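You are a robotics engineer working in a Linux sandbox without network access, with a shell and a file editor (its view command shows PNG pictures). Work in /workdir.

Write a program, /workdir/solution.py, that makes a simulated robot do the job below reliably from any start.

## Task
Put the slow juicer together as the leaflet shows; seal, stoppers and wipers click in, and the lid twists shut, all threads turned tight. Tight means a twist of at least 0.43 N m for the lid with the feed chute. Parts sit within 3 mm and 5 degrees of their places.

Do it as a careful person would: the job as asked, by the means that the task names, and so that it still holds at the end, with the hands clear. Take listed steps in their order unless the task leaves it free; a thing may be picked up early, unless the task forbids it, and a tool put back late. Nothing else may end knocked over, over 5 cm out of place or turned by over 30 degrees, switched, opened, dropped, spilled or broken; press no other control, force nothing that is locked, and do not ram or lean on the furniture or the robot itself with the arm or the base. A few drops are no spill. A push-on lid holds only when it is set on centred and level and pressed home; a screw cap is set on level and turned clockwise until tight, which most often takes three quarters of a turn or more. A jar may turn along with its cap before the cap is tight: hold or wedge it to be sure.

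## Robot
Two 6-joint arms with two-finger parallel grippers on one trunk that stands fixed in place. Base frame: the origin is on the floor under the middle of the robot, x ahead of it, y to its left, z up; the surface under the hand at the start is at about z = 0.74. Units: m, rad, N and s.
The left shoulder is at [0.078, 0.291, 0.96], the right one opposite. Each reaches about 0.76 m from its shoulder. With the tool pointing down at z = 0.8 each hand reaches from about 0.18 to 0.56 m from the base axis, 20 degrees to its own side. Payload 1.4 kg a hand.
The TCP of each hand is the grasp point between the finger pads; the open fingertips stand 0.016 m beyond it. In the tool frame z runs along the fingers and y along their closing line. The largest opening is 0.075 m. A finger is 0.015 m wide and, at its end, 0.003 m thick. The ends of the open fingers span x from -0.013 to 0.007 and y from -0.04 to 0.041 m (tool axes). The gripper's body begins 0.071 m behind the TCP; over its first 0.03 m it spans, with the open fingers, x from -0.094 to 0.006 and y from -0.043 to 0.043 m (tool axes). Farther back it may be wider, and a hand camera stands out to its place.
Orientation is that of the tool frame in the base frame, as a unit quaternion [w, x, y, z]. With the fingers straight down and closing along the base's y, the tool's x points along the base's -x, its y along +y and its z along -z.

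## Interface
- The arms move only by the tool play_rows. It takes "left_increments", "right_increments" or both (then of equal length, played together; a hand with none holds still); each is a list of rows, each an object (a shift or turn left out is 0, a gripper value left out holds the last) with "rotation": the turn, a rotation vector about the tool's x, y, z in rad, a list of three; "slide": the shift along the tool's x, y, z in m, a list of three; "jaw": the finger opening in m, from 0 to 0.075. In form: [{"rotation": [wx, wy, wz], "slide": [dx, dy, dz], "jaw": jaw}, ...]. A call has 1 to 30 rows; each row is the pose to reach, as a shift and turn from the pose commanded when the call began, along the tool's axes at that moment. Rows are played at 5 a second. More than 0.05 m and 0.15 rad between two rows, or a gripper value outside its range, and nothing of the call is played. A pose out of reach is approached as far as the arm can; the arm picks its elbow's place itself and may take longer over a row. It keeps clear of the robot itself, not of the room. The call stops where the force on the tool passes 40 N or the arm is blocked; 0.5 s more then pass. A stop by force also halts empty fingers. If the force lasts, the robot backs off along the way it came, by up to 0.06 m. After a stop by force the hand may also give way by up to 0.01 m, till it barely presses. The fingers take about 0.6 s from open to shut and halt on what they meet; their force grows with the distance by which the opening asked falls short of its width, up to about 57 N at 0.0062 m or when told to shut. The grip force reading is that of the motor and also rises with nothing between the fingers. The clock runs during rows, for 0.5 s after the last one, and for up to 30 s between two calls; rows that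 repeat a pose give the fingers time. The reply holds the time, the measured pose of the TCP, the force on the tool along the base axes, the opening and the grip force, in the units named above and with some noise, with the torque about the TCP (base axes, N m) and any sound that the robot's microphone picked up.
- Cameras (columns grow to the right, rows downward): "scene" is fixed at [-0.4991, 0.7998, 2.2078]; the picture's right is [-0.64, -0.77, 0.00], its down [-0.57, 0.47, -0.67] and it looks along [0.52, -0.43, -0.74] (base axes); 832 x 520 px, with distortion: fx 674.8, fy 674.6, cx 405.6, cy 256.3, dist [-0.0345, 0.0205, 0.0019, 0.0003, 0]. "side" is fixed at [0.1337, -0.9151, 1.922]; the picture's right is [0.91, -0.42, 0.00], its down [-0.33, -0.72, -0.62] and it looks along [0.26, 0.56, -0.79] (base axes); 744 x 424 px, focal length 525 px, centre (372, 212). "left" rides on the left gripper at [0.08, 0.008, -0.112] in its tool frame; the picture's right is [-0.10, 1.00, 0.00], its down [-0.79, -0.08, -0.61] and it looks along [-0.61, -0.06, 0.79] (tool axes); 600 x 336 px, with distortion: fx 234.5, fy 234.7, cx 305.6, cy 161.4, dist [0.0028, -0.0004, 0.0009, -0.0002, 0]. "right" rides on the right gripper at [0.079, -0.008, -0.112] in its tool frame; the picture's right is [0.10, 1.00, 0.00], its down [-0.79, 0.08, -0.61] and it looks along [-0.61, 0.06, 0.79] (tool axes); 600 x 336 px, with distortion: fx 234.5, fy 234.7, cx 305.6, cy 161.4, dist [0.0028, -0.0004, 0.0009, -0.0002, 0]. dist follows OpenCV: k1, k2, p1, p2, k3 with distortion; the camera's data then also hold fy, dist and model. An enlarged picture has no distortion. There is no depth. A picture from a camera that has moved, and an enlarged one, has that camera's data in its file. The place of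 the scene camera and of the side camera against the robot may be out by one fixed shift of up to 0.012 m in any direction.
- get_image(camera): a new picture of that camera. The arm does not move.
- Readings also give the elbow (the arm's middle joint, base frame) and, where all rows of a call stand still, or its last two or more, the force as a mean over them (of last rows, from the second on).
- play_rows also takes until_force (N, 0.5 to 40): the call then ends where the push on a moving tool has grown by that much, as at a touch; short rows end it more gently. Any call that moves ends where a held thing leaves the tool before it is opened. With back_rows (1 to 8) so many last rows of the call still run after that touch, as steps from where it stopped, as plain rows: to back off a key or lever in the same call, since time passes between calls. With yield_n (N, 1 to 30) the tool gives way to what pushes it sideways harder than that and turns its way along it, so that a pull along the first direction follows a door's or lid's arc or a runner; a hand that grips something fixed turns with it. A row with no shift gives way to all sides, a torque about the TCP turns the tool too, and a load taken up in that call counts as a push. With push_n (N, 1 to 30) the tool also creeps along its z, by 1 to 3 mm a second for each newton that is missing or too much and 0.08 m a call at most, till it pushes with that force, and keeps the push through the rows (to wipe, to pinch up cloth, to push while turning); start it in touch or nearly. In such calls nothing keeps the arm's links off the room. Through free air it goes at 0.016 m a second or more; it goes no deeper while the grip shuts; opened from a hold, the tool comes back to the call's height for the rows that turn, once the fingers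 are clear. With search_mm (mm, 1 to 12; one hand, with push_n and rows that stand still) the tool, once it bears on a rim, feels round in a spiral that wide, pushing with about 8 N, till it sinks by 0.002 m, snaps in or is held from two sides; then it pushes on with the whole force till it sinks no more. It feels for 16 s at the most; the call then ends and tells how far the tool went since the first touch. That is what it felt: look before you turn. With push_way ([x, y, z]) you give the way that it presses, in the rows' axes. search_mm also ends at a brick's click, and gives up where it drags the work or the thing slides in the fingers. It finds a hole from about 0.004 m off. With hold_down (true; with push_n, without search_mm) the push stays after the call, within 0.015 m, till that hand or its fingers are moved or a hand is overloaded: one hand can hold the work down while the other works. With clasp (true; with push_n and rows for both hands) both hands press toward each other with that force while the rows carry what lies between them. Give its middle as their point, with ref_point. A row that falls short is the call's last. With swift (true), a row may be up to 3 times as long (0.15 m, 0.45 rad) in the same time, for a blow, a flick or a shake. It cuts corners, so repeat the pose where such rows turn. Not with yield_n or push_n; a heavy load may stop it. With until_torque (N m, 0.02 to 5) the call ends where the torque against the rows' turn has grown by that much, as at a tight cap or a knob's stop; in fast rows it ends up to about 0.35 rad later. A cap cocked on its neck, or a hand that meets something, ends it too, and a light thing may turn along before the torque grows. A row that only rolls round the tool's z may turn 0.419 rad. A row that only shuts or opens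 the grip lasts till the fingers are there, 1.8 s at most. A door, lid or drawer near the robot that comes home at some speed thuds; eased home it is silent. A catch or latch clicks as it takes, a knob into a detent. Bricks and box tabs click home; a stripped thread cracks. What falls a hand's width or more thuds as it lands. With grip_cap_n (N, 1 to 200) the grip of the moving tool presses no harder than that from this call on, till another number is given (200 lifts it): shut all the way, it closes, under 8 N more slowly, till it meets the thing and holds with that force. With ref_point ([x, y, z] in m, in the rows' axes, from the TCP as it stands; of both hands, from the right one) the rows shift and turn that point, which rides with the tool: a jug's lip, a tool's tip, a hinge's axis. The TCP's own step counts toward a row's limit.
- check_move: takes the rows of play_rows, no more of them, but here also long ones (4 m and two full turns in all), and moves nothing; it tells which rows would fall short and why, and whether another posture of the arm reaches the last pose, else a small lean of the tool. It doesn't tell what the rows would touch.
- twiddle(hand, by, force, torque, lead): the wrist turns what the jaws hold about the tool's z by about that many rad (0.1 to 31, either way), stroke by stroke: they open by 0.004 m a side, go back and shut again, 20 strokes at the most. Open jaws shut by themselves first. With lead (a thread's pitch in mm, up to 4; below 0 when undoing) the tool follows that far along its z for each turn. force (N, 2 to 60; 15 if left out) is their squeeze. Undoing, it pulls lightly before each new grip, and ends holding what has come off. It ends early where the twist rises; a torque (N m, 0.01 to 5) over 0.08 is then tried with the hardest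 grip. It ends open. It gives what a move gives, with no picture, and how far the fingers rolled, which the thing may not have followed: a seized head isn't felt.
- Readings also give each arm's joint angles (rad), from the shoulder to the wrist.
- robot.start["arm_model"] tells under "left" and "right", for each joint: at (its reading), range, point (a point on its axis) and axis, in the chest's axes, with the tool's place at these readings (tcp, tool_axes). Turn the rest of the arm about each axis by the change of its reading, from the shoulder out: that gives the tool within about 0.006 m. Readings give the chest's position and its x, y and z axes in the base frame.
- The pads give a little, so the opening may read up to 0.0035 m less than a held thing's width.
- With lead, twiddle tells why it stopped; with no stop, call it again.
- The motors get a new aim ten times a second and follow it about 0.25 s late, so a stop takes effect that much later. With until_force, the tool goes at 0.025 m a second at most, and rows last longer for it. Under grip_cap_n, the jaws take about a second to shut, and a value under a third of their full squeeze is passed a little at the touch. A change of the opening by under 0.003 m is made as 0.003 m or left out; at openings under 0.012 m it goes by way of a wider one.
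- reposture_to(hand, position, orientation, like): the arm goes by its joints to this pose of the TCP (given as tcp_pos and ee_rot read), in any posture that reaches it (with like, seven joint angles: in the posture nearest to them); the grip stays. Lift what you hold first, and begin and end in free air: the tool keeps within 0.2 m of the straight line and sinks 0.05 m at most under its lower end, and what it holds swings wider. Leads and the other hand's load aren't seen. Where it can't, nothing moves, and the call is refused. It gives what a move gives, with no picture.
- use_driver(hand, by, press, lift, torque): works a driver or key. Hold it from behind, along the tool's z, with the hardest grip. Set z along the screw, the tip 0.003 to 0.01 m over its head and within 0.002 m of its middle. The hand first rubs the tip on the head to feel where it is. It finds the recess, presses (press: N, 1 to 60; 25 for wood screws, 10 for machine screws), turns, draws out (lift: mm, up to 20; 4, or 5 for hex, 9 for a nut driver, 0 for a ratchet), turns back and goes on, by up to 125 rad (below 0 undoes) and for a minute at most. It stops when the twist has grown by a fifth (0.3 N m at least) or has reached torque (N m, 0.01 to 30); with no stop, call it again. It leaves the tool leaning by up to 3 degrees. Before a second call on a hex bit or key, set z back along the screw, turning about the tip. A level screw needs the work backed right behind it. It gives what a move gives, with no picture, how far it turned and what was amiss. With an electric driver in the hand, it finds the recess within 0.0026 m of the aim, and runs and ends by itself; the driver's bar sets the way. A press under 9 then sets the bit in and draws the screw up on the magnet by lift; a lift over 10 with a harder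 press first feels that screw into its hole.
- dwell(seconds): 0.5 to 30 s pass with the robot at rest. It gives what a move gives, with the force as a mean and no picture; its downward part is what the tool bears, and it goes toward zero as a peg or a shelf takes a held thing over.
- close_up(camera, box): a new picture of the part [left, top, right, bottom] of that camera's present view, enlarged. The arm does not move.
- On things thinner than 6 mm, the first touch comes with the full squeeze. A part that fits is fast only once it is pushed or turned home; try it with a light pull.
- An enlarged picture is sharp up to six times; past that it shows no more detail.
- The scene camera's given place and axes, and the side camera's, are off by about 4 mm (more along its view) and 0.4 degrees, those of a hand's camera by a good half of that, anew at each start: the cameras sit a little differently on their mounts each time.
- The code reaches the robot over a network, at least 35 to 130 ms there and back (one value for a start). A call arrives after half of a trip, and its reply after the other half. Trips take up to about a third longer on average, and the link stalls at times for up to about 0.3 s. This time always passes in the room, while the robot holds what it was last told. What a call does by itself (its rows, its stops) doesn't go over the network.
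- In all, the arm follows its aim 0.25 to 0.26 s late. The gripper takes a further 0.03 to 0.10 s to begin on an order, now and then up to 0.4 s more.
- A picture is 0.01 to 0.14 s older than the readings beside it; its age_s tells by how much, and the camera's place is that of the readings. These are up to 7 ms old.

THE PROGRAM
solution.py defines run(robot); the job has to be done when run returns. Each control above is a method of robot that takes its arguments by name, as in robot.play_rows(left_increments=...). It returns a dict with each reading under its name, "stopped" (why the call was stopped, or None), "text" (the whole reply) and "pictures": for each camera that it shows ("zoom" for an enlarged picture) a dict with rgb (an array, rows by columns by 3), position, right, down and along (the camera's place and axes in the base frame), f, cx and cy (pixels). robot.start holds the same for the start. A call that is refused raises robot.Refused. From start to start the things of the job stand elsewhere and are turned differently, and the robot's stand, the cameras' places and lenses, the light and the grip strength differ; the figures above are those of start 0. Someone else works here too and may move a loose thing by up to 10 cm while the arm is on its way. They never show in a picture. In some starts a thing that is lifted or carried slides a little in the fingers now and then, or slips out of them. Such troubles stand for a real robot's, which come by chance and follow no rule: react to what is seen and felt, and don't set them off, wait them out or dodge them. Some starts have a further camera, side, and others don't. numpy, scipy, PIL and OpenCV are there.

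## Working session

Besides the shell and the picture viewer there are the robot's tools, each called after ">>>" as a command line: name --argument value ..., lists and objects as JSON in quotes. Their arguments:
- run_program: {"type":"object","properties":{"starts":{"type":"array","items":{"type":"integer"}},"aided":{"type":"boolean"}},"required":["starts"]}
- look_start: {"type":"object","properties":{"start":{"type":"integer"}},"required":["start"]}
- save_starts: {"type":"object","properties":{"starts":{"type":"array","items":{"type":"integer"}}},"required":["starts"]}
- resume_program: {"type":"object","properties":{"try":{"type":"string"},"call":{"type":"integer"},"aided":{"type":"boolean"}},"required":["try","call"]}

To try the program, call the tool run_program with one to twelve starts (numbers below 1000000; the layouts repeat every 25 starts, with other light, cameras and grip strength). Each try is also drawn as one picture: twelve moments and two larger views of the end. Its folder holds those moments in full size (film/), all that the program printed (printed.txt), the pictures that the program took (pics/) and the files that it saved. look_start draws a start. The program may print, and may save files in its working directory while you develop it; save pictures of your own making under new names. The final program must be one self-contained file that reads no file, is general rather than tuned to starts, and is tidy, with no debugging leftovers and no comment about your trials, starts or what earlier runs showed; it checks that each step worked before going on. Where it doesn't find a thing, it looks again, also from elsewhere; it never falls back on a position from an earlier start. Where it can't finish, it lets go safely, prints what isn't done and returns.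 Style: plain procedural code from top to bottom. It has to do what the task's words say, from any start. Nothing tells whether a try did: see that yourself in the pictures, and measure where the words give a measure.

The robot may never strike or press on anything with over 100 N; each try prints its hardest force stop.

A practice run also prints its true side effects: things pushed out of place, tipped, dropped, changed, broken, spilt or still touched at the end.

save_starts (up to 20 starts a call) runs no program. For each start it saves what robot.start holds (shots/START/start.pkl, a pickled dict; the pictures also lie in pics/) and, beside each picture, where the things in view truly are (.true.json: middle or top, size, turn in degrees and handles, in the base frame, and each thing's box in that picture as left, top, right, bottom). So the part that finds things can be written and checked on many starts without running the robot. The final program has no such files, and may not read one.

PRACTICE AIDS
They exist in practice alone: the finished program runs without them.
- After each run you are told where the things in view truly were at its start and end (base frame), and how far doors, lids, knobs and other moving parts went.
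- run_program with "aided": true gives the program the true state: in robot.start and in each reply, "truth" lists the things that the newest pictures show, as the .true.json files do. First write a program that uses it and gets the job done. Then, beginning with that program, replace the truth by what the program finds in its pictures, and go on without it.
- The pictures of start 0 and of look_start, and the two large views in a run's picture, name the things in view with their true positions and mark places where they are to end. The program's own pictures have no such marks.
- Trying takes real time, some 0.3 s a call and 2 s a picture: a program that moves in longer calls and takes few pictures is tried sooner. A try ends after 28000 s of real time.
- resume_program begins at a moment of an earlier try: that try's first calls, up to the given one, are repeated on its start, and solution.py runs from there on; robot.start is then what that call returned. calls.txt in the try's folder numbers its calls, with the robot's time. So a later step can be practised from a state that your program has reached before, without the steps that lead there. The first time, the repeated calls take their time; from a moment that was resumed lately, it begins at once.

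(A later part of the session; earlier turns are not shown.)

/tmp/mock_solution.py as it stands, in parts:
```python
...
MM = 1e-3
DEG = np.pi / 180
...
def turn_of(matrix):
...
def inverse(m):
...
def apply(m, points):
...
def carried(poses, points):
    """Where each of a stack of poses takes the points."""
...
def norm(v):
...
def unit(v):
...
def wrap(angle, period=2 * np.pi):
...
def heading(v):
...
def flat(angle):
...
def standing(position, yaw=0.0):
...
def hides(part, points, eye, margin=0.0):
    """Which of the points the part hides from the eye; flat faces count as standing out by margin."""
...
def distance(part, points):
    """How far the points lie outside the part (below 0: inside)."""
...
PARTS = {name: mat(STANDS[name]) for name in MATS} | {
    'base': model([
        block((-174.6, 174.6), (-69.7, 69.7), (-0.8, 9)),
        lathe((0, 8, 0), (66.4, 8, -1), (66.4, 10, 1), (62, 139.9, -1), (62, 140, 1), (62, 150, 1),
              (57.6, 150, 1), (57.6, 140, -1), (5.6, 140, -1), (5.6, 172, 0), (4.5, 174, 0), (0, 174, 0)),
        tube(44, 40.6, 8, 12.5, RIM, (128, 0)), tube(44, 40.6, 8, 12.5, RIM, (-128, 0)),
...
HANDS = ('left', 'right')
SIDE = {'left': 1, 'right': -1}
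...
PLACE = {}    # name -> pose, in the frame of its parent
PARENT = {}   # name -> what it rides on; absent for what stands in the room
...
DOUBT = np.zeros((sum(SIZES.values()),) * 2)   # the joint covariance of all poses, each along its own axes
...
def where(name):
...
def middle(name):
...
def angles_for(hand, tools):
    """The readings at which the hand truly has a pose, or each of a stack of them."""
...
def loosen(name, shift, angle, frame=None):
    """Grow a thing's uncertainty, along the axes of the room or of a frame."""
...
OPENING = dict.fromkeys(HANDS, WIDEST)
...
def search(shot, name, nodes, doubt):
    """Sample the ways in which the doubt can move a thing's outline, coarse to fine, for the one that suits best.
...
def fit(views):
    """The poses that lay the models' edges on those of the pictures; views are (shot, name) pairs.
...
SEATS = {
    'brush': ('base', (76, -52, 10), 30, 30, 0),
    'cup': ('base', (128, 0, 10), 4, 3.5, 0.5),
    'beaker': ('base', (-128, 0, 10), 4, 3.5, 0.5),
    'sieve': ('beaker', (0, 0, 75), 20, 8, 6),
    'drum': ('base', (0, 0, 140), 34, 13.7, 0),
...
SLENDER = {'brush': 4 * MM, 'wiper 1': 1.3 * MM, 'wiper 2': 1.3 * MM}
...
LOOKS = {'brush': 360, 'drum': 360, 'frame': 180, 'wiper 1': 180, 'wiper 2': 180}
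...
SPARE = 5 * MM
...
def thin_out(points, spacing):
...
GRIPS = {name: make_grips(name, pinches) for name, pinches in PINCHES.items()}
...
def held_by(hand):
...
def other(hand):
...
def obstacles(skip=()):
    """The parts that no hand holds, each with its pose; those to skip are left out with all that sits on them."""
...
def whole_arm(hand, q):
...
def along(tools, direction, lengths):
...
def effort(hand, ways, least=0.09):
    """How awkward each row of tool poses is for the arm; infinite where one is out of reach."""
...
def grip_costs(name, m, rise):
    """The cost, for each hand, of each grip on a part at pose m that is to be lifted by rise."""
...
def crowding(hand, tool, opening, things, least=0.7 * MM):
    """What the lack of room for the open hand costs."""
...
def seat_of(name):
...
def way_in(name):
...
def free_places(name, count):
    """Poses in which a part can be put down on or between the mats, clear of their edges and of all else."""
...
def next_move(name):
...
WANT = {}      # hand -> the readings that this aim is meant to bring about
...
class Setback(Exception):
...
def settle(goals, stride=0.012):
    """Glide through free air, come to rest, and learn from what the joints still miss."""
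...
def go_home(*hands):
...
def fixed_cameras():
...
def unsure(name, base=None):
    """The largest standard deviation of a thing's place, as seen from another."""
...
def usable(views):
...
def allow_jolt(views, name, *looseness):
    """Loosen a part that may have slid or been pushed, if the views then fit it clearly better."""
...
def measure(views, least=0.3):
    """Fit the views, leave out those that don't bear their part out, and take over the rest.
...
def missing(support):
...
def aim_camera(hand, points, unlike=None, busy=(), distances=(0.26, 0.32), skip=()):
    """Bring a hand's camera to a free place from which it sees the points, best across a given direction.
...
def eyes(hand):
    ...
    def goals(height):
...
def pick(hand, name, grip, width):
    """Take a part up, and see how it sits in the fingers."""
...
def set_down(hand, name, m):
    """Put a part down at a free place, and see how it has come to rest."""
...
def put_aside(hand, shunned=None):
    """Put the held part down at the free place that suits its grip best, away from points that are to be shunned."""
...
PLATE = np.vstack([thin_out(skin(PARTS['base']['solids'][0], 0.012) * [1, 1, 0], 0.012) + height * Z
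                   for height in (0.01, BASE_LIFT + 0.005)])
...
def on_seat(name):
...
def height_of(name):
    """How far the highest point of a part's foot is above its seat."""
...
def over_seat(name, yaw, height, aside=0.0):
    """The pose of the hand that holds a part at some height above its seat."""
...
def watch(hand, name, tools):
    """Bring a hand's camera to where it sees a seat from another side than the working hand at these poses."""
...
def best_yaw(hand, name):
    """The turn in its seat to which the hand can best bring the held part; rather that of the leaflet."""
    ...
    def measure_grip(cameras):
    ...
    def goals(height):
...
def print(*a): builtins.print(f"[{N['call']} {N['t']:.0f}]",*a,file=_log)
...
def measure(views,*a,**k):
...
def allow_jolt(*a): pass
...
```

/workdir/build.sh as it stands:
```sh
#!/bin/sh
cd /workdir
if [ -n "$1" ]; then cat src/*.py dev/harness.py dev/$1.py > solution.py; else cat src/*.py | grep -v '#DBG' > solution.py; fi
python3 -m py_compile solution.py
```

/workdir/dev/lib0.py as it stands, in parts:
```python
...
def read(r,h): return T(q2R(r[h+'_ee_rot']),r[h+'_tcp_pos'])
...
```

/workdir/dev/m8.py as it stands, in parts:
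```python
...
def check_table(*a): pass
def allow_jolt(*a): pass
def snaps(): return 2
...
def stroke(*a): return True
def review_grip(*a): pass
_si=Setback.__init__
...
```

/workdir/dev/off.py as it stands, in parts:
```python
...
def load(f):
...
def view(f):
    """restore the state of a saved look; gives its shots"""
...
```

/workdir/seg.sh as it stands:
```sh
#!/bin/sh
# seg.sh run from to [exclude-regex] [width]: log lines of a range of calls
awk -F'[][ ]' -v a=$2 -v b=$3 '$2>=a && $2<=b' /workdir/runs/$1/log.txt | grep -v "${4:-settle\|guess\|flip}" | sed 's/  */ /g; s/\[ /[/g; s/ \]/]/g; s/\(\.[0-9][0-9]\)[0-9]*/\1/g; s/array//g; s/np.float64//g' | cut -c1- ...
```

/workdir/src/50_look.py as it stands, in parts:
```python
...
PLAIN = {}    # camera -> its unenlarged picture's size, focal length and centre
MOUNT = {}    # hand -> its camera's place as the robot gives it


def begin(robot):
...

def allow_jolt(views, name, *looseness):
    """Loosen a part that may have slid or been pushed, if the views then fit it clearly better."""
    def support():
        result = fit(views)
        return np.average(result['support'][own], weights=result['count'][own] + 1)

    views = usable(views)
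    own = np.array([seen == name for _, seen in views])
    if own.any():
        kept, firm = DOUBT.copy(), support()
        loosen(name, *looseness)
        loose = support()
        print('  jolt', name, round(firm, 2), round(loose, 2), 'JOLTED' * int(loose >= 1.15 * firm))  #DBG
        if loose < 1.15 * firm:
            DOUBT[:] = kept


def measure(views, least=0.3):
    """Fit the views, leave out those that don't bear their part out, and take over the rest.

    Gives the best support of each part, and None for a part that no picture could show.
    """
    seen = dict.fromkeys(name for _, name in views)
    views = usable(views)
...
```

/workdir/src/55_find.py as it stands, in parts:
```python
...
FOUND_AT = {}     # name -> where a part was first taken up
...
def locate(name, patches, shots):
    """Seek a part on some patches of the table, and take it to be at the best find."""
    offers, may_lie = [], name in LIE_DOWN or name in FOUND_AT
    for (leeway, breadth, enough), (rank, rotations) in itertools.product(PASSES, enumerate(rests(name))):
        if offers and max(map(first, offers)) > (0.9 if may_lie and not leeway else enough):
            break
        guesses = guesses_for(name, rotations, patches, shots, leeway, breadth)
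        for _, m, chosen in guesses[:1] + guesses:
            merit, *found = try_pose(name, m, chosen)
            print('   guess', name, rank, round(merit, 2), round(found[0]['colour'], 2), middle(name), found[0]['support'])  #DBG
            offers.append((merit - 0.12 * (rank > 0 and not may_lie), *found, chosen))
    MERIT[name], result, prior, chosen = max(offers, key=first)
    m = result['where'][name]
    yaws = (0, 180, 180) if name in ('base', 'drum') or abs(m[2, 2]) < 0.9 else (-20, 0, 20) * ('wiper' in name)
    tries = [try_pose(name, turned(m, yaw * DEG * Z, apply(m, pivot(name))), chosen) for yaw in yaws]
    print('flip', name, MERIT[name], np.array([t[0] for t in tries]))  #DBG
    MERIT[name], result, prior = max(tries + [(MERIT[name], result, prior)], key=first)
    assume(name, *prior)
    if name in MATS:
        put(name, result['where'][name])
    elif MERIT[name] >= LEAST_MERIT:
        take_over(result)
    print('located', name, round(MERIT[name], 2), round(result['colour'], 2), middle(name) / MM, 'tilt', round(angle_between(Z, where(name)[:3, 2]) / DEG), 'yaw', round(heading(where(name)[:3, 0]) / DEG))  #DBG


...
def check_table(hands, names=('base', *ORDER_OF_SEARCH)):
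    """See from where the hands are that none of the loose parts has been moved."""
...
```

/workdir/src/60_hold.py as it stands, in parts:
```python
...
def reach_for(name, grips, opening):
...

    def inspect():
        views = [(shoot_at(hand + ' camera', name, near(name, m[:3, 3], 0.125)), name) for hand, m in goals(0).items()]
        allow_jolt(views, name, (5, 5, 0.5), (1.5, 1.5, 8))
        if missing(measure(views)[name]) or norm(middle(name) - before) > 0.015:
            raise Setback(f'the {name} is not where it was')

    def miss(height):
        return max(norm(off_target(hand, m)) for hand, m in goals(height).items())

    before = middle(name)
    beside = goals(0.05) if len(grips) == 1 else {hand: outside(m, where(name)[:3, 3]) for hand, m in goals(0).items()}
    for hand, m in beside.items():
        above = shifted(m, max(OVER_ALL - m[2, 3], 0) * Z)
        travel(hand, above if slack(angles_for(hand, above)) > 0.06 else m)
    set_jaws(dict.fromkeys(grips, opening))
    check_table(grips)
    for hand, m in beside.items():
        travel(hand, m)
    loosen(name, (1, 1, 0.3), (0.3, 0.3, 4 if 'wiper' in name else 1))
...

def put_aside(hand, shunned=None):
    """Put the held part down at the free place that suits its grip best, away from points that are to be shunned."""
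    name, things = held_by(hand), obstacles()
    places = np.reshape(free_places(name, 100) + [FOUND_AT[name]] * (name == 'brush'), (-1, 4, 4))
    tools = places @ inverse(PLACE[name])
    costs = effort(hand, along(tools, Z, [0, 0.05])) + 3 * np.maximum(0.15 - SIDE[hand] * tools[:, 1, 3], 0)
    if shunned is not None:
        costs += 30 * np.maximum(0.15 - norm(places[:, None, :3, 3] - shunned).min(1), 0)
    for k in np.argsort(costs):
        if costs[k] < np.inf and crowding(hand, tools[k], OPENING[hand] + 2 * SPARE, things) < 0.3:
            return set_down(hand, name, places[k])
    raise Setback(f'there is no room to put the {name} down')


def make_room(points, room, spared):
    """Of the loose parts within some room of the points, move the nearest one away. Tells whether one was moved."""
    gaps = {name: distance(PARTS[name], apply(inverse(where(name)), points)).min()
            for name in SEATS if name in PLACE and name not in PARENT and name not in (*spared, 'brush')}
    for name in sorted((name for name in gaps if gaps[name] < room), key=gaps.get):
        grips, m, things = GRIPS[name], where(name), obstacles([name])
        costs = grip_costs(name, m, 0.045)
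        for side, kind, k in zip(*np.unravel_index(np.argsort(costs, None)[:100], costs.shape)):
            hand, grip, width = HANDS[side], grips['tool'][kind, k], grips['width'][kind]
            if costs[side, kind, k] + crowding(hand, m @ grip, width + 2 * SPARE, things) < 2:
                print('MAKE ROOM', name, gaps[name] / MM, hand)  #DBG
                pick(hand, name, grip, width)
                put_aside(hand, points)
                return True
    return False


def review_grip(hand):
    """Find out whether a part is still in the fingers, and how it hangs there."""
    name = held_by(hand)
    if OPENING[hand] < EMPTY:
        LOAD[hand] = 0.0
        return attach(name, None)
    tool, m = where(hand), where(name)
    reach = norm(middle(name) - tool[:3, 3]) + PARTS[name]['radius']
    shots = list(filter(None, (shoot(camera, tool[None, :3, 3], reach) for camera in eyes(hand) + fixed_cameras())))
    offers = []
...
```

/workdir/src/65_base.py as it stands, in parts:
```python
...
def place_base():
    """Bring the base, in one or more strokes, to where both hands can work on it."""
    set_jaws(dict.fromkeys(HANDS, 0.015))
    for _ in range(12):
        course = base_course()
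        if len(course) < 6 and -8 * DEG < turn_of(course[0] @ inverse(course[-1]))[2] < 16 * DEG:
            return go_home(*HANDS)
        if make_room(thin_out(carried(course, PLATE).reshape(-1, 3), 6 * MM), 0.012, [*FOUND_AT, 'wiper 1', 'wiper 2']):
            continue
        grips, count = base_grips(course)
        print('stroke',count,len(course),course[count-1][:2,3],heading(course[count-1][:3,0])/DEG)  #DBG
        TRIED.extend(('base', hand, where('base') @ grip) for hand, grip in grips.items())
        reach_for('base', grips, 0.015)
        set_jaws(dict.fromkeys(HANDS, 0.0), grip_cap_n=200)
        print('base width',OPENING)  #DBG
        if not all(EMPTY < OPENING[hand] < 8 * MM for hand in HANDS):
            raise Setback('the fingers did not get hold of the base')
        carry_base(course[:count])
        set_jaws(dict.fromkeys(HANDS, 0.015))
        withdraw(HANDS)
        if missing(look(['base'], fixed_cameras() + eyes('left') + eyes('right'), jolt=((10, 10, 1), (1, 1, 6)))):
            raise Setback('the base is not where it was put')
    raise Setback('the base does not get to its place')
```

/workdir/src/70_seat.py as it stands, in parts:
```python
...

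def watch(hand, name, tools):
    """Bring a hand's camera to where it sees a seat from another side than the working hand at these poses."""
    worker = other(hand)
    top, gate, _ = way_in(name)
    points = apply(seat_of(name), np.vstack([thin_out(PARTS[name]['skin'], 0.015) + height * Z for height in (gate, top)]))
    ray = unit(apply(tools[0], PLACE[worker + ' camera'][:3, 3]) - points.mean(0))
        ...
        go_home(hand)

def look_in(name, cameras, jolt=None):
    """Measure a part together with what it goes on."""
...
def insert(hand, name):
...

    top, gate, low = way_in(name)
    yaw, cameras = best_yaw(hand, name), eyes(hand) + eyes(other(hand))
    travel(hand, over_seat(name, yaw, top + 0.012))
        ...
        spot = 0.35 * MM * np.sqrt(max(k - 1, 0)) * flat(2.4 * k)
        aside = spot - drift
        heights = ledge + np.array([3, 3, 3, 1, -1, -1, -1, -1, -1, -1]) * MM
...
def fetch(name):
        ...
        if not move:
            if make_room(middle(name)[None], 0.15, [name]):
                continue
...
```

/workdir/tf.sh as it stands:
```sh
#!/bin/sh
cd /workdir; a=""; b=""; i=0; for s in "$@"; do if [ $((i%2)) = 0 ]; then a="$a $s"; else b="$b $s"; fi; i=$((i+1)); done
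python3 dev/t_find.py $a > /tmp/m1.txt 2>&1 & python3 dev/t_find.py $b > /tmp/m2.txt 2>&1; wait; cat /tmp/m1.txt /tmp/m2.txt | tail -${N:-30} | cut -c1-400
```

```bash
cd /workdir && cat dev/harness.py | cut -c1-330
```

```text
# ================= dev harness
import os,sys,time,json,pickle,re,glob,traceback,builtins
np.set_printoptions(precision=2, suppress=True, linewidth=220)
cv2.setNumThreads(1)
sys.path.insert(0,'/workdir')
_s=open('/workdir/dev/env.py').read(); exec(_s[_s.index('NAMES='):])
from tools_truth import truth as _truth
_m=re.search(r'start(\d+)',os.getcwd()); START=int(_m.group(1)) if _m else 0
_log=open('log.txt','a',buffering=1); N={'call':0,'ov':0,'t':0}; _T0=time.time()
def print(*a): builtins.print(f"[{N['call']} {N['t']:.0f}]",*a,file=_log)
class Spy:
    def __init__(s,r): s.r=r; s.start=r.start; s.Refused=r.Refused
    def __getattr__(s,n):
        def f(**k):
            r=getattr(s.r,n)(**k); N['call']+=1; N['t']=r.get('t',N['t'])
            x=[(a,b) for a,b in r.items() if not a.startswith(('left_','right_','chest')) and a not in('t','text','truth','pictures','stopped') and 'joints allow' not in a]
            if n not in('close_up','check_move') and (r.get('stopped') or x): print('  !!',n,r.get('stopped'),str(x)[:300])
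            if n=='check_move' and 'would' in r['text']: print('  check:',r['text'][:130])
            if 'truth' in r: N['truth']=r['truth']
            return r
        return f
_measure=measure
def measure(views,*a,**k):
    b={n:where(n) for _,n in views}; r=_measure(views,*a,**k); names=list(dict.fromkeys(n for _,n in views))
    shots=list({id(s):s for s,_ in views if s}.values())
    if DRAW and shots:
        os.makedirs('views',exist_ok=True)
        pickle.dump(dict(where={n:where(n) for n in PLACE},support=r,shots=[dict(camera=s['camera'],f=s['f'],centre=s['centre'],size=s['size'],jpg=cv2.imencode('.jpg',s['rgb'][...,::-1],[1,97,cv2.IMWRITE_JPEG_SAMPLING_FACTOR,cv2.IMWRITE_JPEG_SAMPLING_FACTOR_444])[1],names=[n for x,n in views if x is s]) for s in shots],
            state={k:dict(globals()[k]) for k in('PLACE','PARENT','ANGLES','OPENING','OFFSETS')}),open(f"views/{N['ov']+1:03d}.pkl",'wb'))
        N['ov']+=1; os.makedirs('ov',exist_ok=True)
        ims=[draw(s,[n for x,n in views if x is s],size=400,label=f"{N['ov']} {s['camera']}") for s in shots[:4]]
        cv2.imwrite(f"ov/{N['ov']:03d}.jpg",np.hstack(ims))
    print(f"  ov{N['ov']}",','.join(s['camera'][:2] for s in shots),' '.join(f"{n}:{r[n]:.2f}"+(f"{((middle(n)-apply(b[n],pivot(n)))/MM).round(1)}" if len(names)<4 else '') for n in names if r[n] is not None))
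    return r
DRAW=True
STATE=['PLACE','PARENT','OFFSETS','ANGLES','OPENING','AIM','WANT','TRIM','LOAD','ADRIFT','PLAIN','MOUNT']
def checkpoint(tag):
    call('dwell',seconds=0.5); os.makedirs('/workdir/ck',exist_ok=True); dump(tag,f"/workdir/ck/{START}_{N['t']:.1f}_{os.path.basename(os.getcwd())[:3]}.pkl"); print('CHECKPOINT',tag,'call',N['call'])
def dump(tag,f):
    d={k:globals()[k] for k in STATE if k!='PLAIN'}; d['PLAIN']={c:{a:b for a,b in p.items() if a!='robot'} for c,p in PLAIN.items()}
    d['DOUBT']={(a,b):DOUBT[np.ix_(SLOT[a],SLOT[b])] for a in SLOT for b in SLOT}; d['N']={k:v for k,v in N.items() if k!='truth'}; d['tag']=tag; d['reply']={k:v for k,v in LINE['reply'].items() if k not in('pictures','truth')}
    pickle.dump(d,open(f,'wb'))
def restore(robot):
    r=robot.start; fs=glob.glob(f'/workdir/ck/{START}_*.pkl'); fs=sorted(fs,key=lambda f:abs(float(f.split('_')[-2])-r['t']))[:8]; ds=[pickle.load(open(f,'rb')) for f in fs]
    d=min(ds,key=lambda d:sum(norm(np.subtract(d['reply'][h+'_tcp_pos'],r[h+'_tcp_pos'])) for h in HANDS)+0.002*abs(d['reply']['t']-r['t']))
    for k in STATE:
        if k in d: globals()[k].clear(); globals()[k].update(d[k])
    for (a,b),v in d['DOUBT'].items():
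        if a in SLOT and b in SLOT: DOUBT[np.ix_(SLOT[a],SLOT[b])]=v
    for h in HANDS: LOAD.setdefault(h,0.0)
    if 'left mat' not in PLACE: dev_mats()
    N.update(d['N']); LINE.update(robot=robot,reply=r); print('RESTORED',d['tag'],d['reply']['t'],r['t'],[np.subtract(d['reply'][h+'_tcp_pos'],r[h+'_tcp_pos'])/MM for h in HANDS]); return d['tag']
def dev_mats():
    tr=_truth(START%25); w=min([t for t in tr if t['name']=='silicone wiper'],key=lambda t:t['centre'][1]); b=[t for t in tr if 'brush' in t['name']][0]
    for n,t,a,o in(('left mat',w,90,(167,116)),('right mat',b,0,(171,-68))): assume(n,standing([*t['centre'][:2],TABLE],(t['yaw']+a)*DEG)@pose(None,[o[0]*MM,o[1]*MM,0]),(3,3,0.3),(0.1,0.1,1))
def truth_init():
    tr=_truth(START%25); T=truth_poses(tr); tilt={NAMES.get(t['name']):t['tilt'] for t in tr}
    f=f'/workdir/dev/al{START%25}.pkl'
    for t in tr:
        n=NAMES.get(t['name'])
        if n in LIE_DOWN and t['tilt']>50 and globals().get('MOCK'): T[n]=(n,t)
    if os.path.exists(f) and not globals().get('MOCK'):
        for n,m in pickle.load(open(f,'rb'))['place'].items():
            if n in PARTS and (n=='lid' or tilt.get(n)): T[n]=m
    dev_mats()
    if 'lid' not in T: T['lid']=resting('lid',np.eye(3),apply(where('right mat'),[0.2,0.11,0]))
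    for n,m in T.items():
        if type(m) is tuple: T[n]=resting(n,turn(np.random.default_rng(globals().get('SEED',START)).uniform(0,6.28)*Z)@turn(m[1]['tilt']*DEG*Y),np.array(m[1]['centre']))
    for n,m in T.items(): assume(n,m,(4,4,3 if tilt.get(n) else 1),(6,6,3) if tilt.get(n) or n=='lid' else (0.7,0.7,3))
def tool_pose(hand,x,y,z,az,tilt): return pose(turn(SIDE[hand]*az*DEG*Z)@turn(-tilt*DEG*Y)@np.diag([-1.,1,-1]),[x,SIDE[hand]*y,z])
def dev_survey():
    for h in HANDS: see_fingers(h)
    names=[n for n in PARTS if n in PLACE]
    look(['base'],fixed_cameras())
    for k,p in enumerate([(0.27,0.36,0.98,0,-8),(0.47,0.40,0.97,10,14),(0.30,0.17,1.02,-35,10),(0.27,0.45,1.04,5,25)]):
        follow({h:in_steps(h,[WANT[h],joints(h,tool_pose(h,*p))]) for h in HANDS})
        for h in HANDS:
            shots=[enlarge(h+' camera',b) for b in([10,0,310,168],[290,0,590,168])]
            measure([(s,n) for n in names for s in shots])
    print('offsets',[OFFSETS[h]/np.r_[[DEG]*6,[MM]*3,DEG,DEG] for h in HANDS])
def guard(f):
    def run(robot):
        try: f(Spy(robot))
        except Exception: traceback.print_exc(file=_log); dump('fail','fail.pkl'); builtins.print('FAILED',traceback.format_exc().strip().split(chr(10))[-1][:150])
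        print('END real',round(time.time()-_T0),'cpu',round(time.process_time()))
    return run
def calib_views(names,count,dist=(0.2,0.26,0.32)):
    rng=np.random.default_rng(1)
    for h in HANDS:
        travel(other(h),tool_pose(other(h),0.3,0.45,1.0,20,10)); seen=[]
        for k in range(count):
            n=names[k%len(names)]; tools,ways=view_poses(h,middle(n)+0.02*Z*(n=='base'),dist); q=angles_for(h,tools)
            c=np.minimum(effort(h,tools[:,None]),np.inf)*0.1+0.03*norm(q-ANGLES[h])+rng.random(len(q))*0.1+((tools@PLACE[h+' camera'])[:,0,3]<0.13)*9
            if seen: c-=np.min([norm(ways-w) for w in seen],0)
            for i in np.argsort(c)[:200]:
                if clearance([tools[i]],WIDEST,obstacles()).min()>0.019 and travel(h,tools[i],False): break
            seen.append(ways[i]); call('dwell',seconds=0.5); loosen(h,0.5,0.15)
            look(names,eyes(h))
        go_home(h)
def dev_lying(name,hand):
    p=middle(name); p[2]=0.755; aim_camera(hand,p[None]+np.zeros((2,1)),distances=(0.2,),skip=[name]); shots=[shoot(c,p[None],0.03) for c in eyes(hand)+fixed_cameras()]
    t=rest_tilts(name)[1]; s=best_guess(name,[(resting(name,turn(a*DEG*Z)@turn(t*Y),p),4,12) for a in range(0,360,30)],shots[:1])
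    print('lying',s,where(name)[:3,2]); measure([(x,name) for x in shots])
def dev_reseat():
    if not N.get('v2') and 'drum' in PARENT:
        N['v2']=1; PLACE['base']=shifted(PLACE['base'],0.0015*Z); loosen('base',1,0.2)
        for n in SEATS:
            if n in PARENT: m=on_seat(n); assume(n,seat_of(n)@standing(0.0015*Z*('stopper' in n),heading(m[:3,0])),0.5,0.4)

def save_shots(shots,f):
    def solid(p): return [k for k,v in dict(TRUNK=TRUNK,PALM=PALM,LENS=LENS,LINK=LINK,KNUCKLE=KNUCKLE,F1=FINGERS[1],F2=FINGERS[-1]).items() if v is p][0]
    pickle.dump([dict(camera=s['camera'],f=s['f'],centre=s['centre'],tag=None if 'view' in s['camera'] else 'parked',robot=[(solid(p),m,g) for p,m,g in s['robot']],jpg=cv2.imencode('.jpg',s['rgb'][...,::-1],[1,98,cv2.IMWRITE_JPEG_SAMPLING_FACTOR,cv2.IMWRITE_JPEG_SAMPLING_FACTOR_444])[1]) for s in shots if s],open(f,'wb'))
_find_base=find_base
def find_base(shots):
    if not MERIT and not globals().get('MOCK'): save_shots(shots,f'/workdir/tours/{START}_shots.pkl'); dump('tour',f'/workdir/tours/{START}_state.pkl')
    _find_base(shots)
```

```bash
cd /workdir && cat > /tmp/t6.py <<'EOF'
exec(open('/workdir/dev/off.py').read())
import re
for run in sys.argv[1:]:
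    ids=[int(m.group(1)) for l in open(f'/workdir/runs/{run}/log.txt') for m in [re.search(r' ov(\d+) \S+ frame:',l)] if m]
    for i in ids[:2]+ids[2:3]+ids[-2:]:
        shots,sup=view(f'/workdir/runs/{run}/views/{i:03d}.pkl'); views=usable([(s,'frame') for s in shots]); m=PLACE['frame']; out=[]; t0=time.time()
        for yaw in (-30,-20,-10,0,10,20,30,90):
            DOUBT[:]=0
            for s in shots: loosen(s['camera'],0.3,0.05)
            PLACE['frame']=m@standing(None,yaw*DEG); loosen('frame',1.5,(1,1,4)); r=fit(views)
            out.append(f"{np.average(r['support'],weights=r['count']+1):.2f}({turn_of(inverse(where('frame')@standing(None,-yaw*DEG))@r['where']['frame'])[2]/DEG:+3.0f})")
        print(run,i,len(views),*out,f'{time.time()-t0:.1f}s',flush=True)
EOF
(python3 /tmp/t6.py 045_start110 045_start112 > /tmp/a1.txt & python3 /tmp/t6.py 045_start127 036_start78 > /tmp/a2.txt; wait); cat /tmp/a1.txt /tmp/a2.txt
```

```text
045_start110 102 1 0.58(-31) 0.59(-20) 0.61( -8) 0.62( +5) 0.64(+11) 0.73(+18) 0.64(+30) 0.60(+91) 0.5s
045_start110 103 1 0.53(-33) 0.54(-22) 0.56( -7) 0.56( -4) 0.70(+18) 0.70(+18) 0.57(+33) 0.56(+91) 0.5s
045_start110 104 1 0.54(-31) 0.54(-18) 0.52(-11) 0.55( -2) 0.68(+20) 0.69(+20) 0.69(+20) 0.52(+88) 0.5s
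045_start110 107 2 0.47(-30) 0.47(-20) 0.45(-12) 0.47( -2) 0.50(+10) 0.63(+20) 0.49(+27) 0.48(+93) 1.1s
045_start110 108 2 0.46(-32) 0.47(-20) 0.48( -6) 0.49( -4) 0.50( +8) 0.58(+22) 0.58(+22) 0.48(+89) 1.1s
045_start112 158 1 0.55(-33) 0.56(-21) 0.72( -0) 0.72( +0) 0.72( +0) 0.58(+18) 0.58(+30) 0.59(+95) 0.5s
045_start112 159 1 0.55(-32) 0.57(-23) 0.60( -8) 0.72( -0) 0.72( -0) 0.57(+18) 0.56(+26) 0.58(+95) 0.5s
045_start112 160 1 0.53(-29) 0.56(-22) 0.60(-12) 0.71( -0) 0.56( +8) 0.56(+18) 0.52(+29) 0.57(+95) 0.5s
045_start112 164 2 0.49(-29) 0.50(-19) 0.52(-12) 0.65( +0) 0.65( +0) 0.49(+21) 0.47(+27) 0.52(+95) 1.1s
045_start112 165 2 0.44(-29) 0.44(-22) 0.47(-10) 0.54( -0) 0.54( +0) 0.45(+17) 0.44(+30) 0.46(+88) 1.3s
045_start127 94 1 0.57(-29) 0.57(-23) 0.59( -9) 0.75( +0) 0.75( +0) 0.62(+17) 0.59(+30) 0.59(+88) 0.4s
045_start127 95 1 0.54(-31) 0.55(-19) 0.59( -8) 0.72( -0) 0.59( +6) 0.58(+17) 0.56(+31) 0.62(+95) 0.5s
045_start127 96 1 0.48(-33) 0.48(-20) 0.54( -7) 0.67( -0) 0.67( +0) 0.53(+22) 0.53(+22) 0.56(+95) 0.5s
045_start127 98 2 0.51(-26) 0.52(-19) 0.55( -6) 0.70( -0) 0.54(+11) 0.52(+22) 0.51(+26) 0.54(+93) 1.1s
045_start127 99 2 0.48(-31) 0.49(-22) 0.50(-11) 0.61( -0) 0.61( -0) 0.50(+22) 0.49(+31) 0.49(+88) 1.1s
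036_start78 96 1 0.53(-30) 0.54(-18) 0.69( -0) 0.68( +0) 0.68( +0) 0.55(+22) 0.55(+27) 0.55(+95) 0.5s
036_start78 97 1 0.52(-33) 0.54(-19) 0.56(-12) 0.70( -0) 0.70( -0) 0.53(+17) 0.52(+30) 0.54(+89) 0.5s
036_start78 98 1 0.50(-23) 0.51(-20) 0.52( -7) 0.63( -0) 0.51( +7) 0.50(+17) 0.46(+32) 0.50(+86) 0.5s
036_start78 100 2 0.48(-30) 0.49(-21) 0.51(-13) 0.63( +0) 0.49(+13) 0.50(+18) 0.47(+31) 0.51(+95) 1.1s
036_start78 101 2 0.45(-31) 0.47(-23) 0.47(-10) 0.57( -0) 0.57( +0) 0.48(+22) 0.46(+28) 0.49(+95) 1.1s
```

```bash
cd /workdir && ./seg.sh 045_start113 310 700 "settle\|jolt\|guess\|flip\|peck 2 .* h 30\|gate\|ov.* ri,le " 150 | head -50; ./seg.sh 045_start113 530 700 "settle\|jolt\|guess\|flip" 150 | grep -B12 -m1 "peck 1.5"
```

```text
[310 379] review [0.86 0.22 0.54 0.65 0.55 0.75 0.81 0.86 0.84 0.79 0.64 0.5 0.55 0.41]
[369 433] survey funnel:0.83 beaker:0.78 []
[369 433] located left mat 0.91 0.47 [446.74 327.96 749.65] tilt 0 yaw -3
[369 433] located right mat 0.75 0.3 [427.39 -383.02 748.92] tilt 1 yaw -2
[390 452] table 
[394 452] ov38 ri,le,sc,si brush:0.82[1.6 4.4 -0.2] base:0.75[-0.6 -0.3 0.1]
[456 569] peck 2 [-2.02 0.08] h 29.7 off [-0.77 -2.] rot [0.07 0.28 0.13]
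[466 586] Setback: the brush does not go in.
[470 588] review [0.84 0.25 0.51 0.55 0.52 0.8 0.82 0.84 0.83 0.78 0.5 0.46 0.55 0.22]
[529 642] survey funnel:0.83 beaker:0.81 []
[529 642] located left mat 0.88 0.45 [446.83 327.87 749.58] tilt 0 yaw -3
[529 642] located right mat 0.74 0.33 [427.35 -383.02 749.09] tilt 1 yaw -2
[529 642] Setback: there is no room to put the brush down.
[533 650] review [1. 0.12 0.31 0.35 0.4 0.92 0.99 1. 0.98 0.88 0.29 0.32 0.08 0.06]
[589 693] survey beaker:0.75 ['beaker']
[589 693] located beaker 0.5 0.45 [357.45 -236.23 795.48] tilt 1 yaw 3
[589 693] located left mat 0.91 0.48 [446.76 327.86 749.61] tilt 0 yaw -3
[589 693] located right mat 0.75 0.33 [426.78 -376.28 749.51] tilt 1 yaw -2
[599 724] located beaker 0.61 0.61 [357.56 -236.28 795.42] tilt 1 yaw -1
[618 734] table 
[622 734] ov53 ri,le,sc,si brush:0.66[0.3 -0.4 -0.7] base:0.72[-0.4 -0.3 0.]
[626 744] peck 2 [0. 0.] h 25.2 off [3.03 -2.75] rot [-0.73 -0.39 -0.39]
[627 746] peck 1.5 [0. 0.] h 17.6 off [2.05 -1.71] rot [-0.42 -0.37 -0.28]
[628 748] peck 1.5 [0. 0.] h 2.9 off [2.99 -1.53] rot [-0.23 -0.42 -0.43]
[629 750] peck 1.5 [0. 0.] h -2.1 off [2.45 -1.74] rot [-0.2 -0.31 -0.33]
[633 753] ov55 le,ri brush:0.62[0.1 -1.7 -0.6] base:0.67[-0. -0. 0.]
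[633 753] SET brush [0.79 -0.84 -0.57] 0.9 0.61 True
[638 763] CHECKPOINT brush call 638
[638 763] direct cup 1.24
[638 763] PART cup right seat True tilts [15. 14.] [0.36 -0.11 0.75] [0. -0.02 1.]
[656 766] table 
[659 771] ov56 ri cup:0.78[0.2 -0.3 -0.]
[661 774] ov57 ri cup:0.75[0.2 0.2 0.]
[661 774] above 2.04
[663 777] ov58 ri cup:0.75[0. 0. -0.]
[663 777] above 1.04
[664 780] at 1.13
[665 782] width 2.5 3.59 58.0
[667 784] ov59 ri cup:0.68[2.7 -0.7 0.7]
[686 794] table 
[690 794] ov60 ri,le,sc,si cup:0.72[-1.9 -1.5 -0.7] base:0.65[0. -0.2 -0.1]
[697 807] peck 2 [0. 0.] h 0.8 off [0.52 -2.74] rot [-0.26 0.03 -0.03]
[533 650] review [1. 0.12 0.31 0.35 0.4 0.92 0.99 1. 0.98 0.88 0.29 0.32 0.08 0.06]
[589 693] survey beaker:0.75 ['beaker']
[589 693] located beaker 0.5 0.45 [357.45 -236.23 795.48] tilt 1 yaw 3
[589 693] located left mat 0.91 0.48 [446.76 327.86 749.61] tilt 0 yaw -3
[589 693] located right mat 0.75 0.33 [426.78 -376.28 749.51] tilt 1 yaw -2
[599 724] located beaker 0.61 0.61 [357.56 -236.28 795.42] tilt 1 yaw -1
[618 734] table 
[622 734] ov53 ri,le,sc,si brush:0.66[0.3 -0.4 -0.7] base:0.72[-0.4 -0.3 0.]
[625 740] ov54 ri,le brush:0.68[-0. -0.3 -0.4] base:0.70[-0. 0. 0.]
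[625 740] gate h 32.8 off [0.58 -0.48] rot [0.26 -0. -0.49] sd 0.31
[626 744] peck 2 [0. 0.] h 25.2 off [3.03 -2.75] rot [-0.73 -0.39 -0.39]
[627 746] peck 1.5 [0. 0.] h 17.6 off [2.05 -1.71] rot [-0.42 -0.37 -0.28]
```

```bash
cd /workdir && cat > /tmp/e47.py <<'EOF'
from dev.ed import *
cut('50', 'def allow_jolt', 'def measure(', '''def allow_jolt(views, name, *looseness):
    """Loosen a part that may have slid or been pushed, if the views then fit it clearly better.

    The frame shows its turn only by its thin posts, so all its turns are tried.
    """
    def support(m):
        PLACE[name] = m
        result = fit(views)
        return np.average(result['support'][own], weights=result['count'][own] + 1), m

    views = usable(views)
    own = np.array([seen == name for _, seen in views])
    if own.any():
        kept, (firm, m) = DOUBT.copy(), support(PLACE[name])
        loosen(name, *looseness)
        yaws = range(0, 180 if name == 'frame' else 1, 10)
        loose, PLACE[name] = max((support(m @ standing(None, wrap(yaw, 180) * DEG)) for yaw in yaws), key=first)
        print('  jolt', name, round(firm, 2), round(loose, 2), 'JOLTED' * int(loose >= 1.15 * firm), round(turn_of(inverse(m) @ PLACE[name])[2] / DEG) or '')  #DBG
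        if loose < 1.15 * firm:
            DOUBT[:], PLACE[name] = kept, m


''')
sub('55', "else (-20, 0, 20) * ('wiper' in name)\n", "else range(0, LOOKS.get(name, 0), 12)\n")
cut('70', 'def watch(', 'def look_in', '''def watch(hand, name, tools, anew=False):
    """Bring a hand's camera to where it sees a part's foot enter its seat.

    It looks from another side than the working hand at these poses, or, if anew, than it did itself.
    """
    worker, foot = other(hand), PARTS[name]['skin'][PARTS[name]['skin'][:, 2] < 0.03]
    top, gate, _ = way_in(name)
    points = apply(seat_of(name), np.vstack([thin_out(foot, 0.012) + height * Z for height in (gate, top)]))
    eye = where(hand + ' camera') if anew else tools[0] @ PLACE[worker + ' camera']
    if not aim_camera(hand, points, unit(eye[:3, 3] - points.mean(0)), [angles_for(worker, tool) for tool in tools]):
        go_home(hand)


''')
cut('70', "    top, gate, low = way_in(name)\n    yaw, cameras", "        aside = spot - drift", '''    def observe(anew):
        watch(other(hand), name, [over_seat(name, yaw, height) for height in (gate, low, top + 0.03)], anew)

    top, gate, low = way_in(name)
    yaw, cameras = best_yaw(hand, name), eyes(hand) + eyes(other(hand))
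    travel(hand, over_seat(name, yaw, top + 0.012))
    observe(False)
    check_table([other(hand)], ['base'])
    loosen(name, 0.5, 1)
    measure_grip(cameras + fixed_cameras())
    drift, ledge = np.zeros(3), gate
    for k in range(32):
        if k % 4 == 0:
            if k:
                loosen(SEATS[name][0], (0.4, 0.4, 0), (0, 0, 2 if 'wiper' in name else 0.2))
            if k in (8, 20):
                observe(True)
                loosen(name, 0.5, 1)
            for _ in range(2):
                settle({hand: over_seat(name, yaw, ledge + 3 * MM)})
                loosen(name, 0.15, 0.3)
                measure_grip(cameras + fixed_cameras() * (k > 0))
                print('  gate h', round(height_of(name) / MM, 1), 'off', on_seat(name)[:2, 3] / MM, 'rot', turn_of(on_seat(name) @ standing(None, -yaw)) / DEG, 'sd', unsure(name, SEATS[name][0]) / MM)  #DBG
                if norm(on_seat(name)[:2, 3]) < 1.2 * MM:
                    break
        spot = (0.35 * np.sqrt(max(k - 1, 0)) + 0.0015 * k ** 2) * MM * flat(2.4 * k)
''')
cut('60', 'def put_aside(', 'def review_grip', '''def put_aside(hand, shunned=None):
    """Put the held part down at the free place that suits its grip best, away from points that are to be shunned.

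    Tells whether there was such a place.
    """
    name, things = held_by(hand), obstacles()
    places = np.reshape(free_places(name, 100) + [FOUND_AT[name]] * (name == 'brush'), (-1, 4, 4))
    tools = places @ inverse(PLACE[name])
    costs = effort(hand, along(tools, Z, [0, 0.05])) + 3 * np.maximum(0.15 - SIDE[hand] * tools[:, 1, 3], 0)
    if shunned is not None:
        costs += 30 * np.maximum(0.15 - norm(places[:, None, :3, 3] - shunned).min(1), 0)
    for k in np.argsort(costs):
        if costs[k] < np.inf and crowding(hand, tools[k], OPENING[hand] + 2 * SPARE, things) < 0.3:
            set_down(hand, name, places[k])
            return True
    return False


def movable(spared):
    """The loose parts that stand safely wherever they are put, but for those to be spared."""
    return [name for name in SEATS if name in PLACE and name not in (*PARENT, *SLENDER, *spared)]


def make_room(names, points, room):
    """Of those parts that are within some room of the points, move the nearest away. Tells whether there was one."""
    gaps = {name: distance(PARTS[name], apply(inverse(where(name)), points)).min() for name in names}
    for name in sorted((name for name in names if gaps[name] < room), key=gaps.get):
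        grips, m, things = GRIPS[name], where(name), obstacles([name])
        costs = grip_costs(name, m, 0.045)
        for side, kind, k in zip(*np.unravel_index(np.argsort(costs, None)[:100], costs.shape)):
            hand, grip, width = HANDS[side], grips['tool'][kind, k], grips['width'][kind]
            if costs[side, kind, k] + crowding(hand, m @ grip, width + 2 * SPARE, things) < 2:
                print('MAKE ROOM', name, gaps[name] / MM, hand)  #DBG
                pick(hand, name, grip, width)
                if not put_aside(hand, points):
                    set_down(hand, name, m)
                return True
    return False


def hemmed_in(name):
    """Whether it is only other loose parts that keep the hands from a part."""
    others = {each: PLACE.pop(each) for each in movable([name])}
    move = next_move(name)
    PLACE.update(others)
    return move is not None


''')
sub('70', "if make_room(middle(name)[None], 0.15, [name]):", "if hemmed_in(name) and make_room(movable([name]), middle(name)[None], 0.15):")
sub('65', "make_room(thin_out(carried(course, PLATE).reshape(-1, 3), 6 * MM), 0.012, [*FOUND_AT, 'wiper 1', 'wiper 2'])", "make_room(movable(FOUND_AT), thin_out(carried(course, PLATE).reshape(-1, 3), 6 * MM), 0.012)")
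EOF
python3 /tmp/e47.py && ./build.sh m7 && grep -n "failN\|fail" runs/045_start113/log.txt | head -3; cat > /tmp/t7.py <<'EOF'
exec(open('/workdir/dev/off.py').read())
import builtins
def travel(hand,goal,needed=True):
    lens=(goal@PLACE[hand+' camera'])[:3,3]; tip=apply(seat_of(name),thin_out(PARTS[name]['skin'][PARTS[name]['skin'][:,2]<0.012],0.004)+way_in(name)[1]*Z)
    hid=np.max([hides(p,apply(inverse(m),tip),apply(inverse(m),lens)) for p,m in obstacles()+whole_arm(other(hand),WANT[other(hand)])],0).mean()
    builtins.print('view',lens,'hidden',hid); PLACE[hand+' arm']=goal@inverse(PLACE[hand]); return True
load('/workdir/runs/045_start113/fail1.pkl'); name='brush'; yaw=heading(on_seat(name)[:3,0])
for anew in (0,1,1,1): watch('left',name,[over_seat(name,yaw,h) for h in (0.03,0,0.06)],anew)
print(seat_of(name)[:3,3],where('base')[:3,3])
EOF
python3 /tmp/t7.py
```

```text
view [0.17 0.08 1.03] hidden 0.0
view [0.17 0.08 1.03] hidden 0.0
view [0.17 0.08 1.03] hidden 0.0
view [0.17 0.08 1.03] hidden 0.0
[ 0.3  -0.08  0.75] [0.32 0.01 0.74]
```

```bash
cd /workdir && for d in runs/03[6-9]_* runs/04*; do [ -f $d/log.txt ] && echo "$(basename $d) $(grep -m2 'flip base' $d/log.txt | tail -1 | sed 's/.*flip//; s/\(\.[0-9][0-9]\)[0-9]*/\1/g') | $(grep 'flip drum' $d/log.txt | head -2| sed 's/.*flip//; s/\(\.[0-9][0-9]\)[0-9]*/\1/g' | tr '\n' ' ') | $(grep -m1 'flip brush' $d/log.txt | sed 's/.*flip//; s/\(\.[0-9][0-9]\)[0-9]*/\1/g')"; done; sed -i "s/'frame'/NAME/g; s/ frame:/ '+NAME+':/; s/^import re/import re; NAME=os.environ['NAME']; YAWS=eval(os.environ['YAWS'])/; s/(-30,-20,-10,0,10,20,30,90)/YAWS/; s/ids\[:2\]+ids\[2:3\]+ids\[-2:\]/ids[:4]/" /tmp/t6.py; export NAME=drum YAWS="(0,180)"; (python3 /tmp/t6.py 045_start110 045_start112 038_start67 > /tmp/a1.txt & python3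 /tmp/t6.py 045_start127 036_start78 044_start104 > /tmp/a2.txt; wait); cat /tmp/a1.txt /tmp/a2.txt
```

```text
036_start57  base 0.69 [0.7  0.65 0.65] |  drum 0.66 [0.66 0.61 0.61]  |  brush 0.94 [0.81 0.75 0.79]
036_start58  base 0.69 [0.69 0.64 0.64] |  drum 0.20 [0.19 0.2  0.2 ]  drum 0.20 [0.2  0.21 0.21]  |  brush 0.97 [0.98 0.89 0.83]
036_start68  base 0.74 [0.74 0.69 0.69] |  drum 0.63 [0.44 0.59 0.59]  |  brush 0.90 [0.9  0.72 0.79]
036_start78  base 0.71 [0.71 0.66 0.66] |  drum 0.66 [0.66 0.63 0.63]  |  brush 0.97 [0.97 0.85 0.85]
038_start56  base 0.71 [0.72 0.65 0.65] |  drum 0.63 [0.64 0.59 0.59]  |  brush 0.90 [0.58 0.76 0.76]
038_start58  base 0.69 [0.7  0.64 0.64] |  drum 0.53 [0.54 0.49 0.47]  drum 0.58 [0.58 0.54 0.51]  |  brush 0.97 [0.97 0.87 0.84]
038_start66  base 0.73 [0.74 0.67 0.67] |  drum 0.66 [0.67 0.61 0.39]  |  brush 0.90 [0.9  0.67 0.6 ]
038_start67  base 0.68 [0.68 0.62 0.62] |  drum 0.49 [0.5  0.45 0.45]  drum 0.50 [0.51 0.46 0.44]  |  brush 0.93 [0.93 0.77 0.8 ]
039_start0  |  | 
040_start39  base 0.74 [0.75 0.68 0.68] |  drum 0.73 [0.74 0.67 0.66]  |  brush 0.93 [0.93 0.73 0.78]
040_start81  base 0.70 [0.71 0.64 0.64] |  drum 0.64 [0.65 0.6  0.6 ]  |  brush 0.92 [0.92 0.8  0.8 ]
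040_start82  base 0.69 [0.69 0.64 0.64] |  drum 0.57 [0.57 0.53 0.51]  drum 0.61 [0.61 0.57 0.55]  |  brush 0.98 [0.98 0.88 0.86]
040_start83  base 0.71 [0.71 0.64 0.64] |  drum 0.63 [0.63 0.57 0.57]  |  brush 0.93 [0.93 0.86 0.85]
041_start81  |  | 
042_start83  |  | 
044_start101  base 0.71 [0.71 0.65 0.65] |  drum 0.63 [0.63 0.59 0.59]  |  brush 0.96 [0.92 0.82 0.8 ]
044_start102  base 0.70 [0.7  0.65 0.65] |  drum 0.72 [0.73 0.68 0.68]  |  brush 0.95 [0.95 0.79 0.78]
044_start104  base 0.74 [0.75 0.67 0.67] |  drum 0.70 [0.71 0.66 0.66]  |  brush 0.95 [0.95 0.79 0.79]
044_start109  base 0.69 [0.69 0.64 0.64] |  drum 0.68 [0.69 0.63 0.63]  |  brush 0.97 [0.99 0.84 0.8 ]
045_start110  base 0.70 [0.7  0.65 0.64] |  drum 0.71 [0.71 0.65 0.65]  |  brush 0.97 [0.97 0.86 0.86]
045_start112  base 0.72 [0.73 0.65 0.65] |  drum 0.63 [0.63 0.57 0.57]  |  brush 0.89 [0.9  0.8  0.77]
045_start113  base 0.73 [0.73 0.67 0.67] |  drum 0.67 [0.67 0.62 0.62]  |  brush 0.98 [0.99 0.88 0.88]
045_start127  base 0.68 [0.68 0.63 0.63] |  drum 0.63 [0.63 0.59 0.56]  |  brush 0.96 [0.96 0.82 0.81]
045_start110 70 1 0.65( +0) 0.61(+179) 0.1s
045_start110 71 1 0.64( +0) 0.59(+179) 0.1s
045_start110 72 1 0.65( -0) 0.59(-178) 0.1s
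045_start110 73 3 0.73( +0) 0.62(-177) 0.3s
045_start112 48 1 0.62( +0) 0.61(+179) 0.1s
045_start112 49 1 0.61( -0) 0.57(+179) 0.1s
045_start112 50 1 0.60( -0) 0.53(+179) 0.1s
045_start112 51 4 0.61( -0) 0.54(+179) 0.5s
038_start67 62 1 0.71( -0) 0.71(+180) 0.1s
038_start67 63 1 0.73( -0) 0.73(+180) 0.1s
038_start67 64 1 0.65( -0) 0.65(-178) 0.1s
038_start67 65 4 0.60( +0) 0.54(+179) 0.5s
045_start127 58 1 0.52( +0) 0.47(-179) 0.1s
045_start127 59 1 0.52( -0) 0.44(-179) 0.1s
045_start127 60 1 0.55( +0) 0.47(+179) 0.1s
045_start127 61 3 0.54( +0) 0.47(+178) 0.4s
036_start78 59 1 0.54( +0) 0.51(+179) 0.1s
036_start78 60 1 0.53( +0) 0.47(+180) 0.1s
036_start78 61 1 0.54( -0) 0.47(+179) 0.1s
036_start78 62 4 0.59( -0) 0.52(+179) 0.5s
044_start104 51 1 0.64( +0) 0.58(-179) 0.1s
044_start104 52 1 0.63( -0) 0.57(+178) 0.1s
044_start104 53 1 0.63( -0) 0.55(-178) 0.1s
044_start104 54 1 0.61( +0) 0.51(+178) 0.1s
```

```bash
cd /workdir && cat > /tmp/e48.py <<'EOF'
from dev.ed import *
cut('50', 'def allow_jolt', 'def measure(', '''def allow_jolt(views, name, *looseness):
    """Loosen a part that may have slid or been pushed, or turn it, if the views then fit it clearly better."""
    def support(yaw):
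        PLACE[name] = m @ standing(None, yaw * DEG)
        result = fit(views)
        return np.average(result['support'][own], weights=result['count'][own] + 1)

    views, m = usable(views), PLACE[name]
    own = np.array([seen == name for _, seen in views])
    if own.any():
        kept, firm = DOUBT.copy(), support(0)
        loosen(name, *looseness)
        loose = support(0)
        _, yaw = max([(1.08 * max(firm, loose), 0)] + [(support(yaw), yaw) for yaw in MISTAKES.get(name, ())])
        PLACE[name] = m @ standing(None, yaw * DEG)
        print('  jolt', name, round(firm, 2), round(loose, 2), 'JOLTED' * int(loose >= 1.15 * firm), f'TURNED {yaw}' * (yaw != 0))  #DBG
        if not yaw and loose < 1.15 * firm:
            DOUBT[:] = kept


''')
sub('50', "MOUNT = {}    # hand -> its camera's place as the robot gives it\n", """MOUNT = {}    # hand -> its camera's place as the robot gives it
MISTAKES = {'drum': [180], 'frame': [yaw for yaw in range(-80, 91, 10) if yaw]}   # turns that change a part's look little
""")
sub('60', "        if missing(measure(views)[name]) or norm(middle(name) - before) > 0.015:", "        if missing(measure(views)[name]) or norm(grip_points() - before).max() > 0.015:")
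sub('60', '''    def inspect():
''', '''    def grip_points():
        return np.array([m[:3, 3] for m in goals(0).values()])

    def inspect():
''')
sub('60', "    before = middle(name)\n", "    before = grip_points()\n")
EOF
python3 /tmp/e48.py && ./build.sh m7 && cat > /tmp/t8.py <<'EOF'
exec(open('/workdir/dev/off.py').read())
for run,i,name in (('045_start110',102,'frame'),('045_start110',108,'frame'),('045_start127',99,'frame'),('045_start110',73,'drum')):
    shots,sup=view(f'/workdir/runs/{run}/views/{i:03d}.pkl'); DOUBT[:]=0
    for s in shots: loosen(s['camera'],0.3,0.05)
    if name=='drum': PLACE[name]=PLACE[name]@standing(None,np.pi)
    loosen(name,0.3,0.3); m=where(name); t0=time.time(); views=[(s,name) for s in shots]; allow_jolt(views,name,(5,5,.5),(1.5,1.5,8)); print(measure(views),turn_of(inverse(m)@where(name))/DEG,time.time()-t0)
EOF
python3 /tmp/t8.py; timeout 500 ./tf.sh 110 112 58 113 | grep -v "brush plan"
```

```text
  jolt frame 0.6 0.62  TURNED 30
{'frame': np.float64(0.727272593443427)} [ 0.01 -0.03 18.36] 0.901118278503418
  jolt frame 0.5 0.49  TURNED 30
{'frame': np.float64(0.6291653207349357)} [ 0.01  0.01 22.11] 2.1721439361572266
  jolt frame 0.61 0.61  
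{'frame': np.float64(0.6065318356330809)} [-0.   -0.01 -0.01] 2.1597366333007812
  jolt drum 0.66 0.62  TURNED 180
{'drum': np.float64(0.7377757725436396)} [   0.11   -0.01 -179.98] 0.5997991561889648
110 50s [-2.  1. -0.] brush off [ 0.  -1.1 -3.9]
58 98s [-1.  0. -0.] brush off [ 0.6 -0.7 -3.8]
112 49s [-0.  0. -0.] brush off [ 0.2 -1.7 -3. ]
113 49s [-2. -1. -0.] brush off [-0.5 -0.4 -2.9]
```

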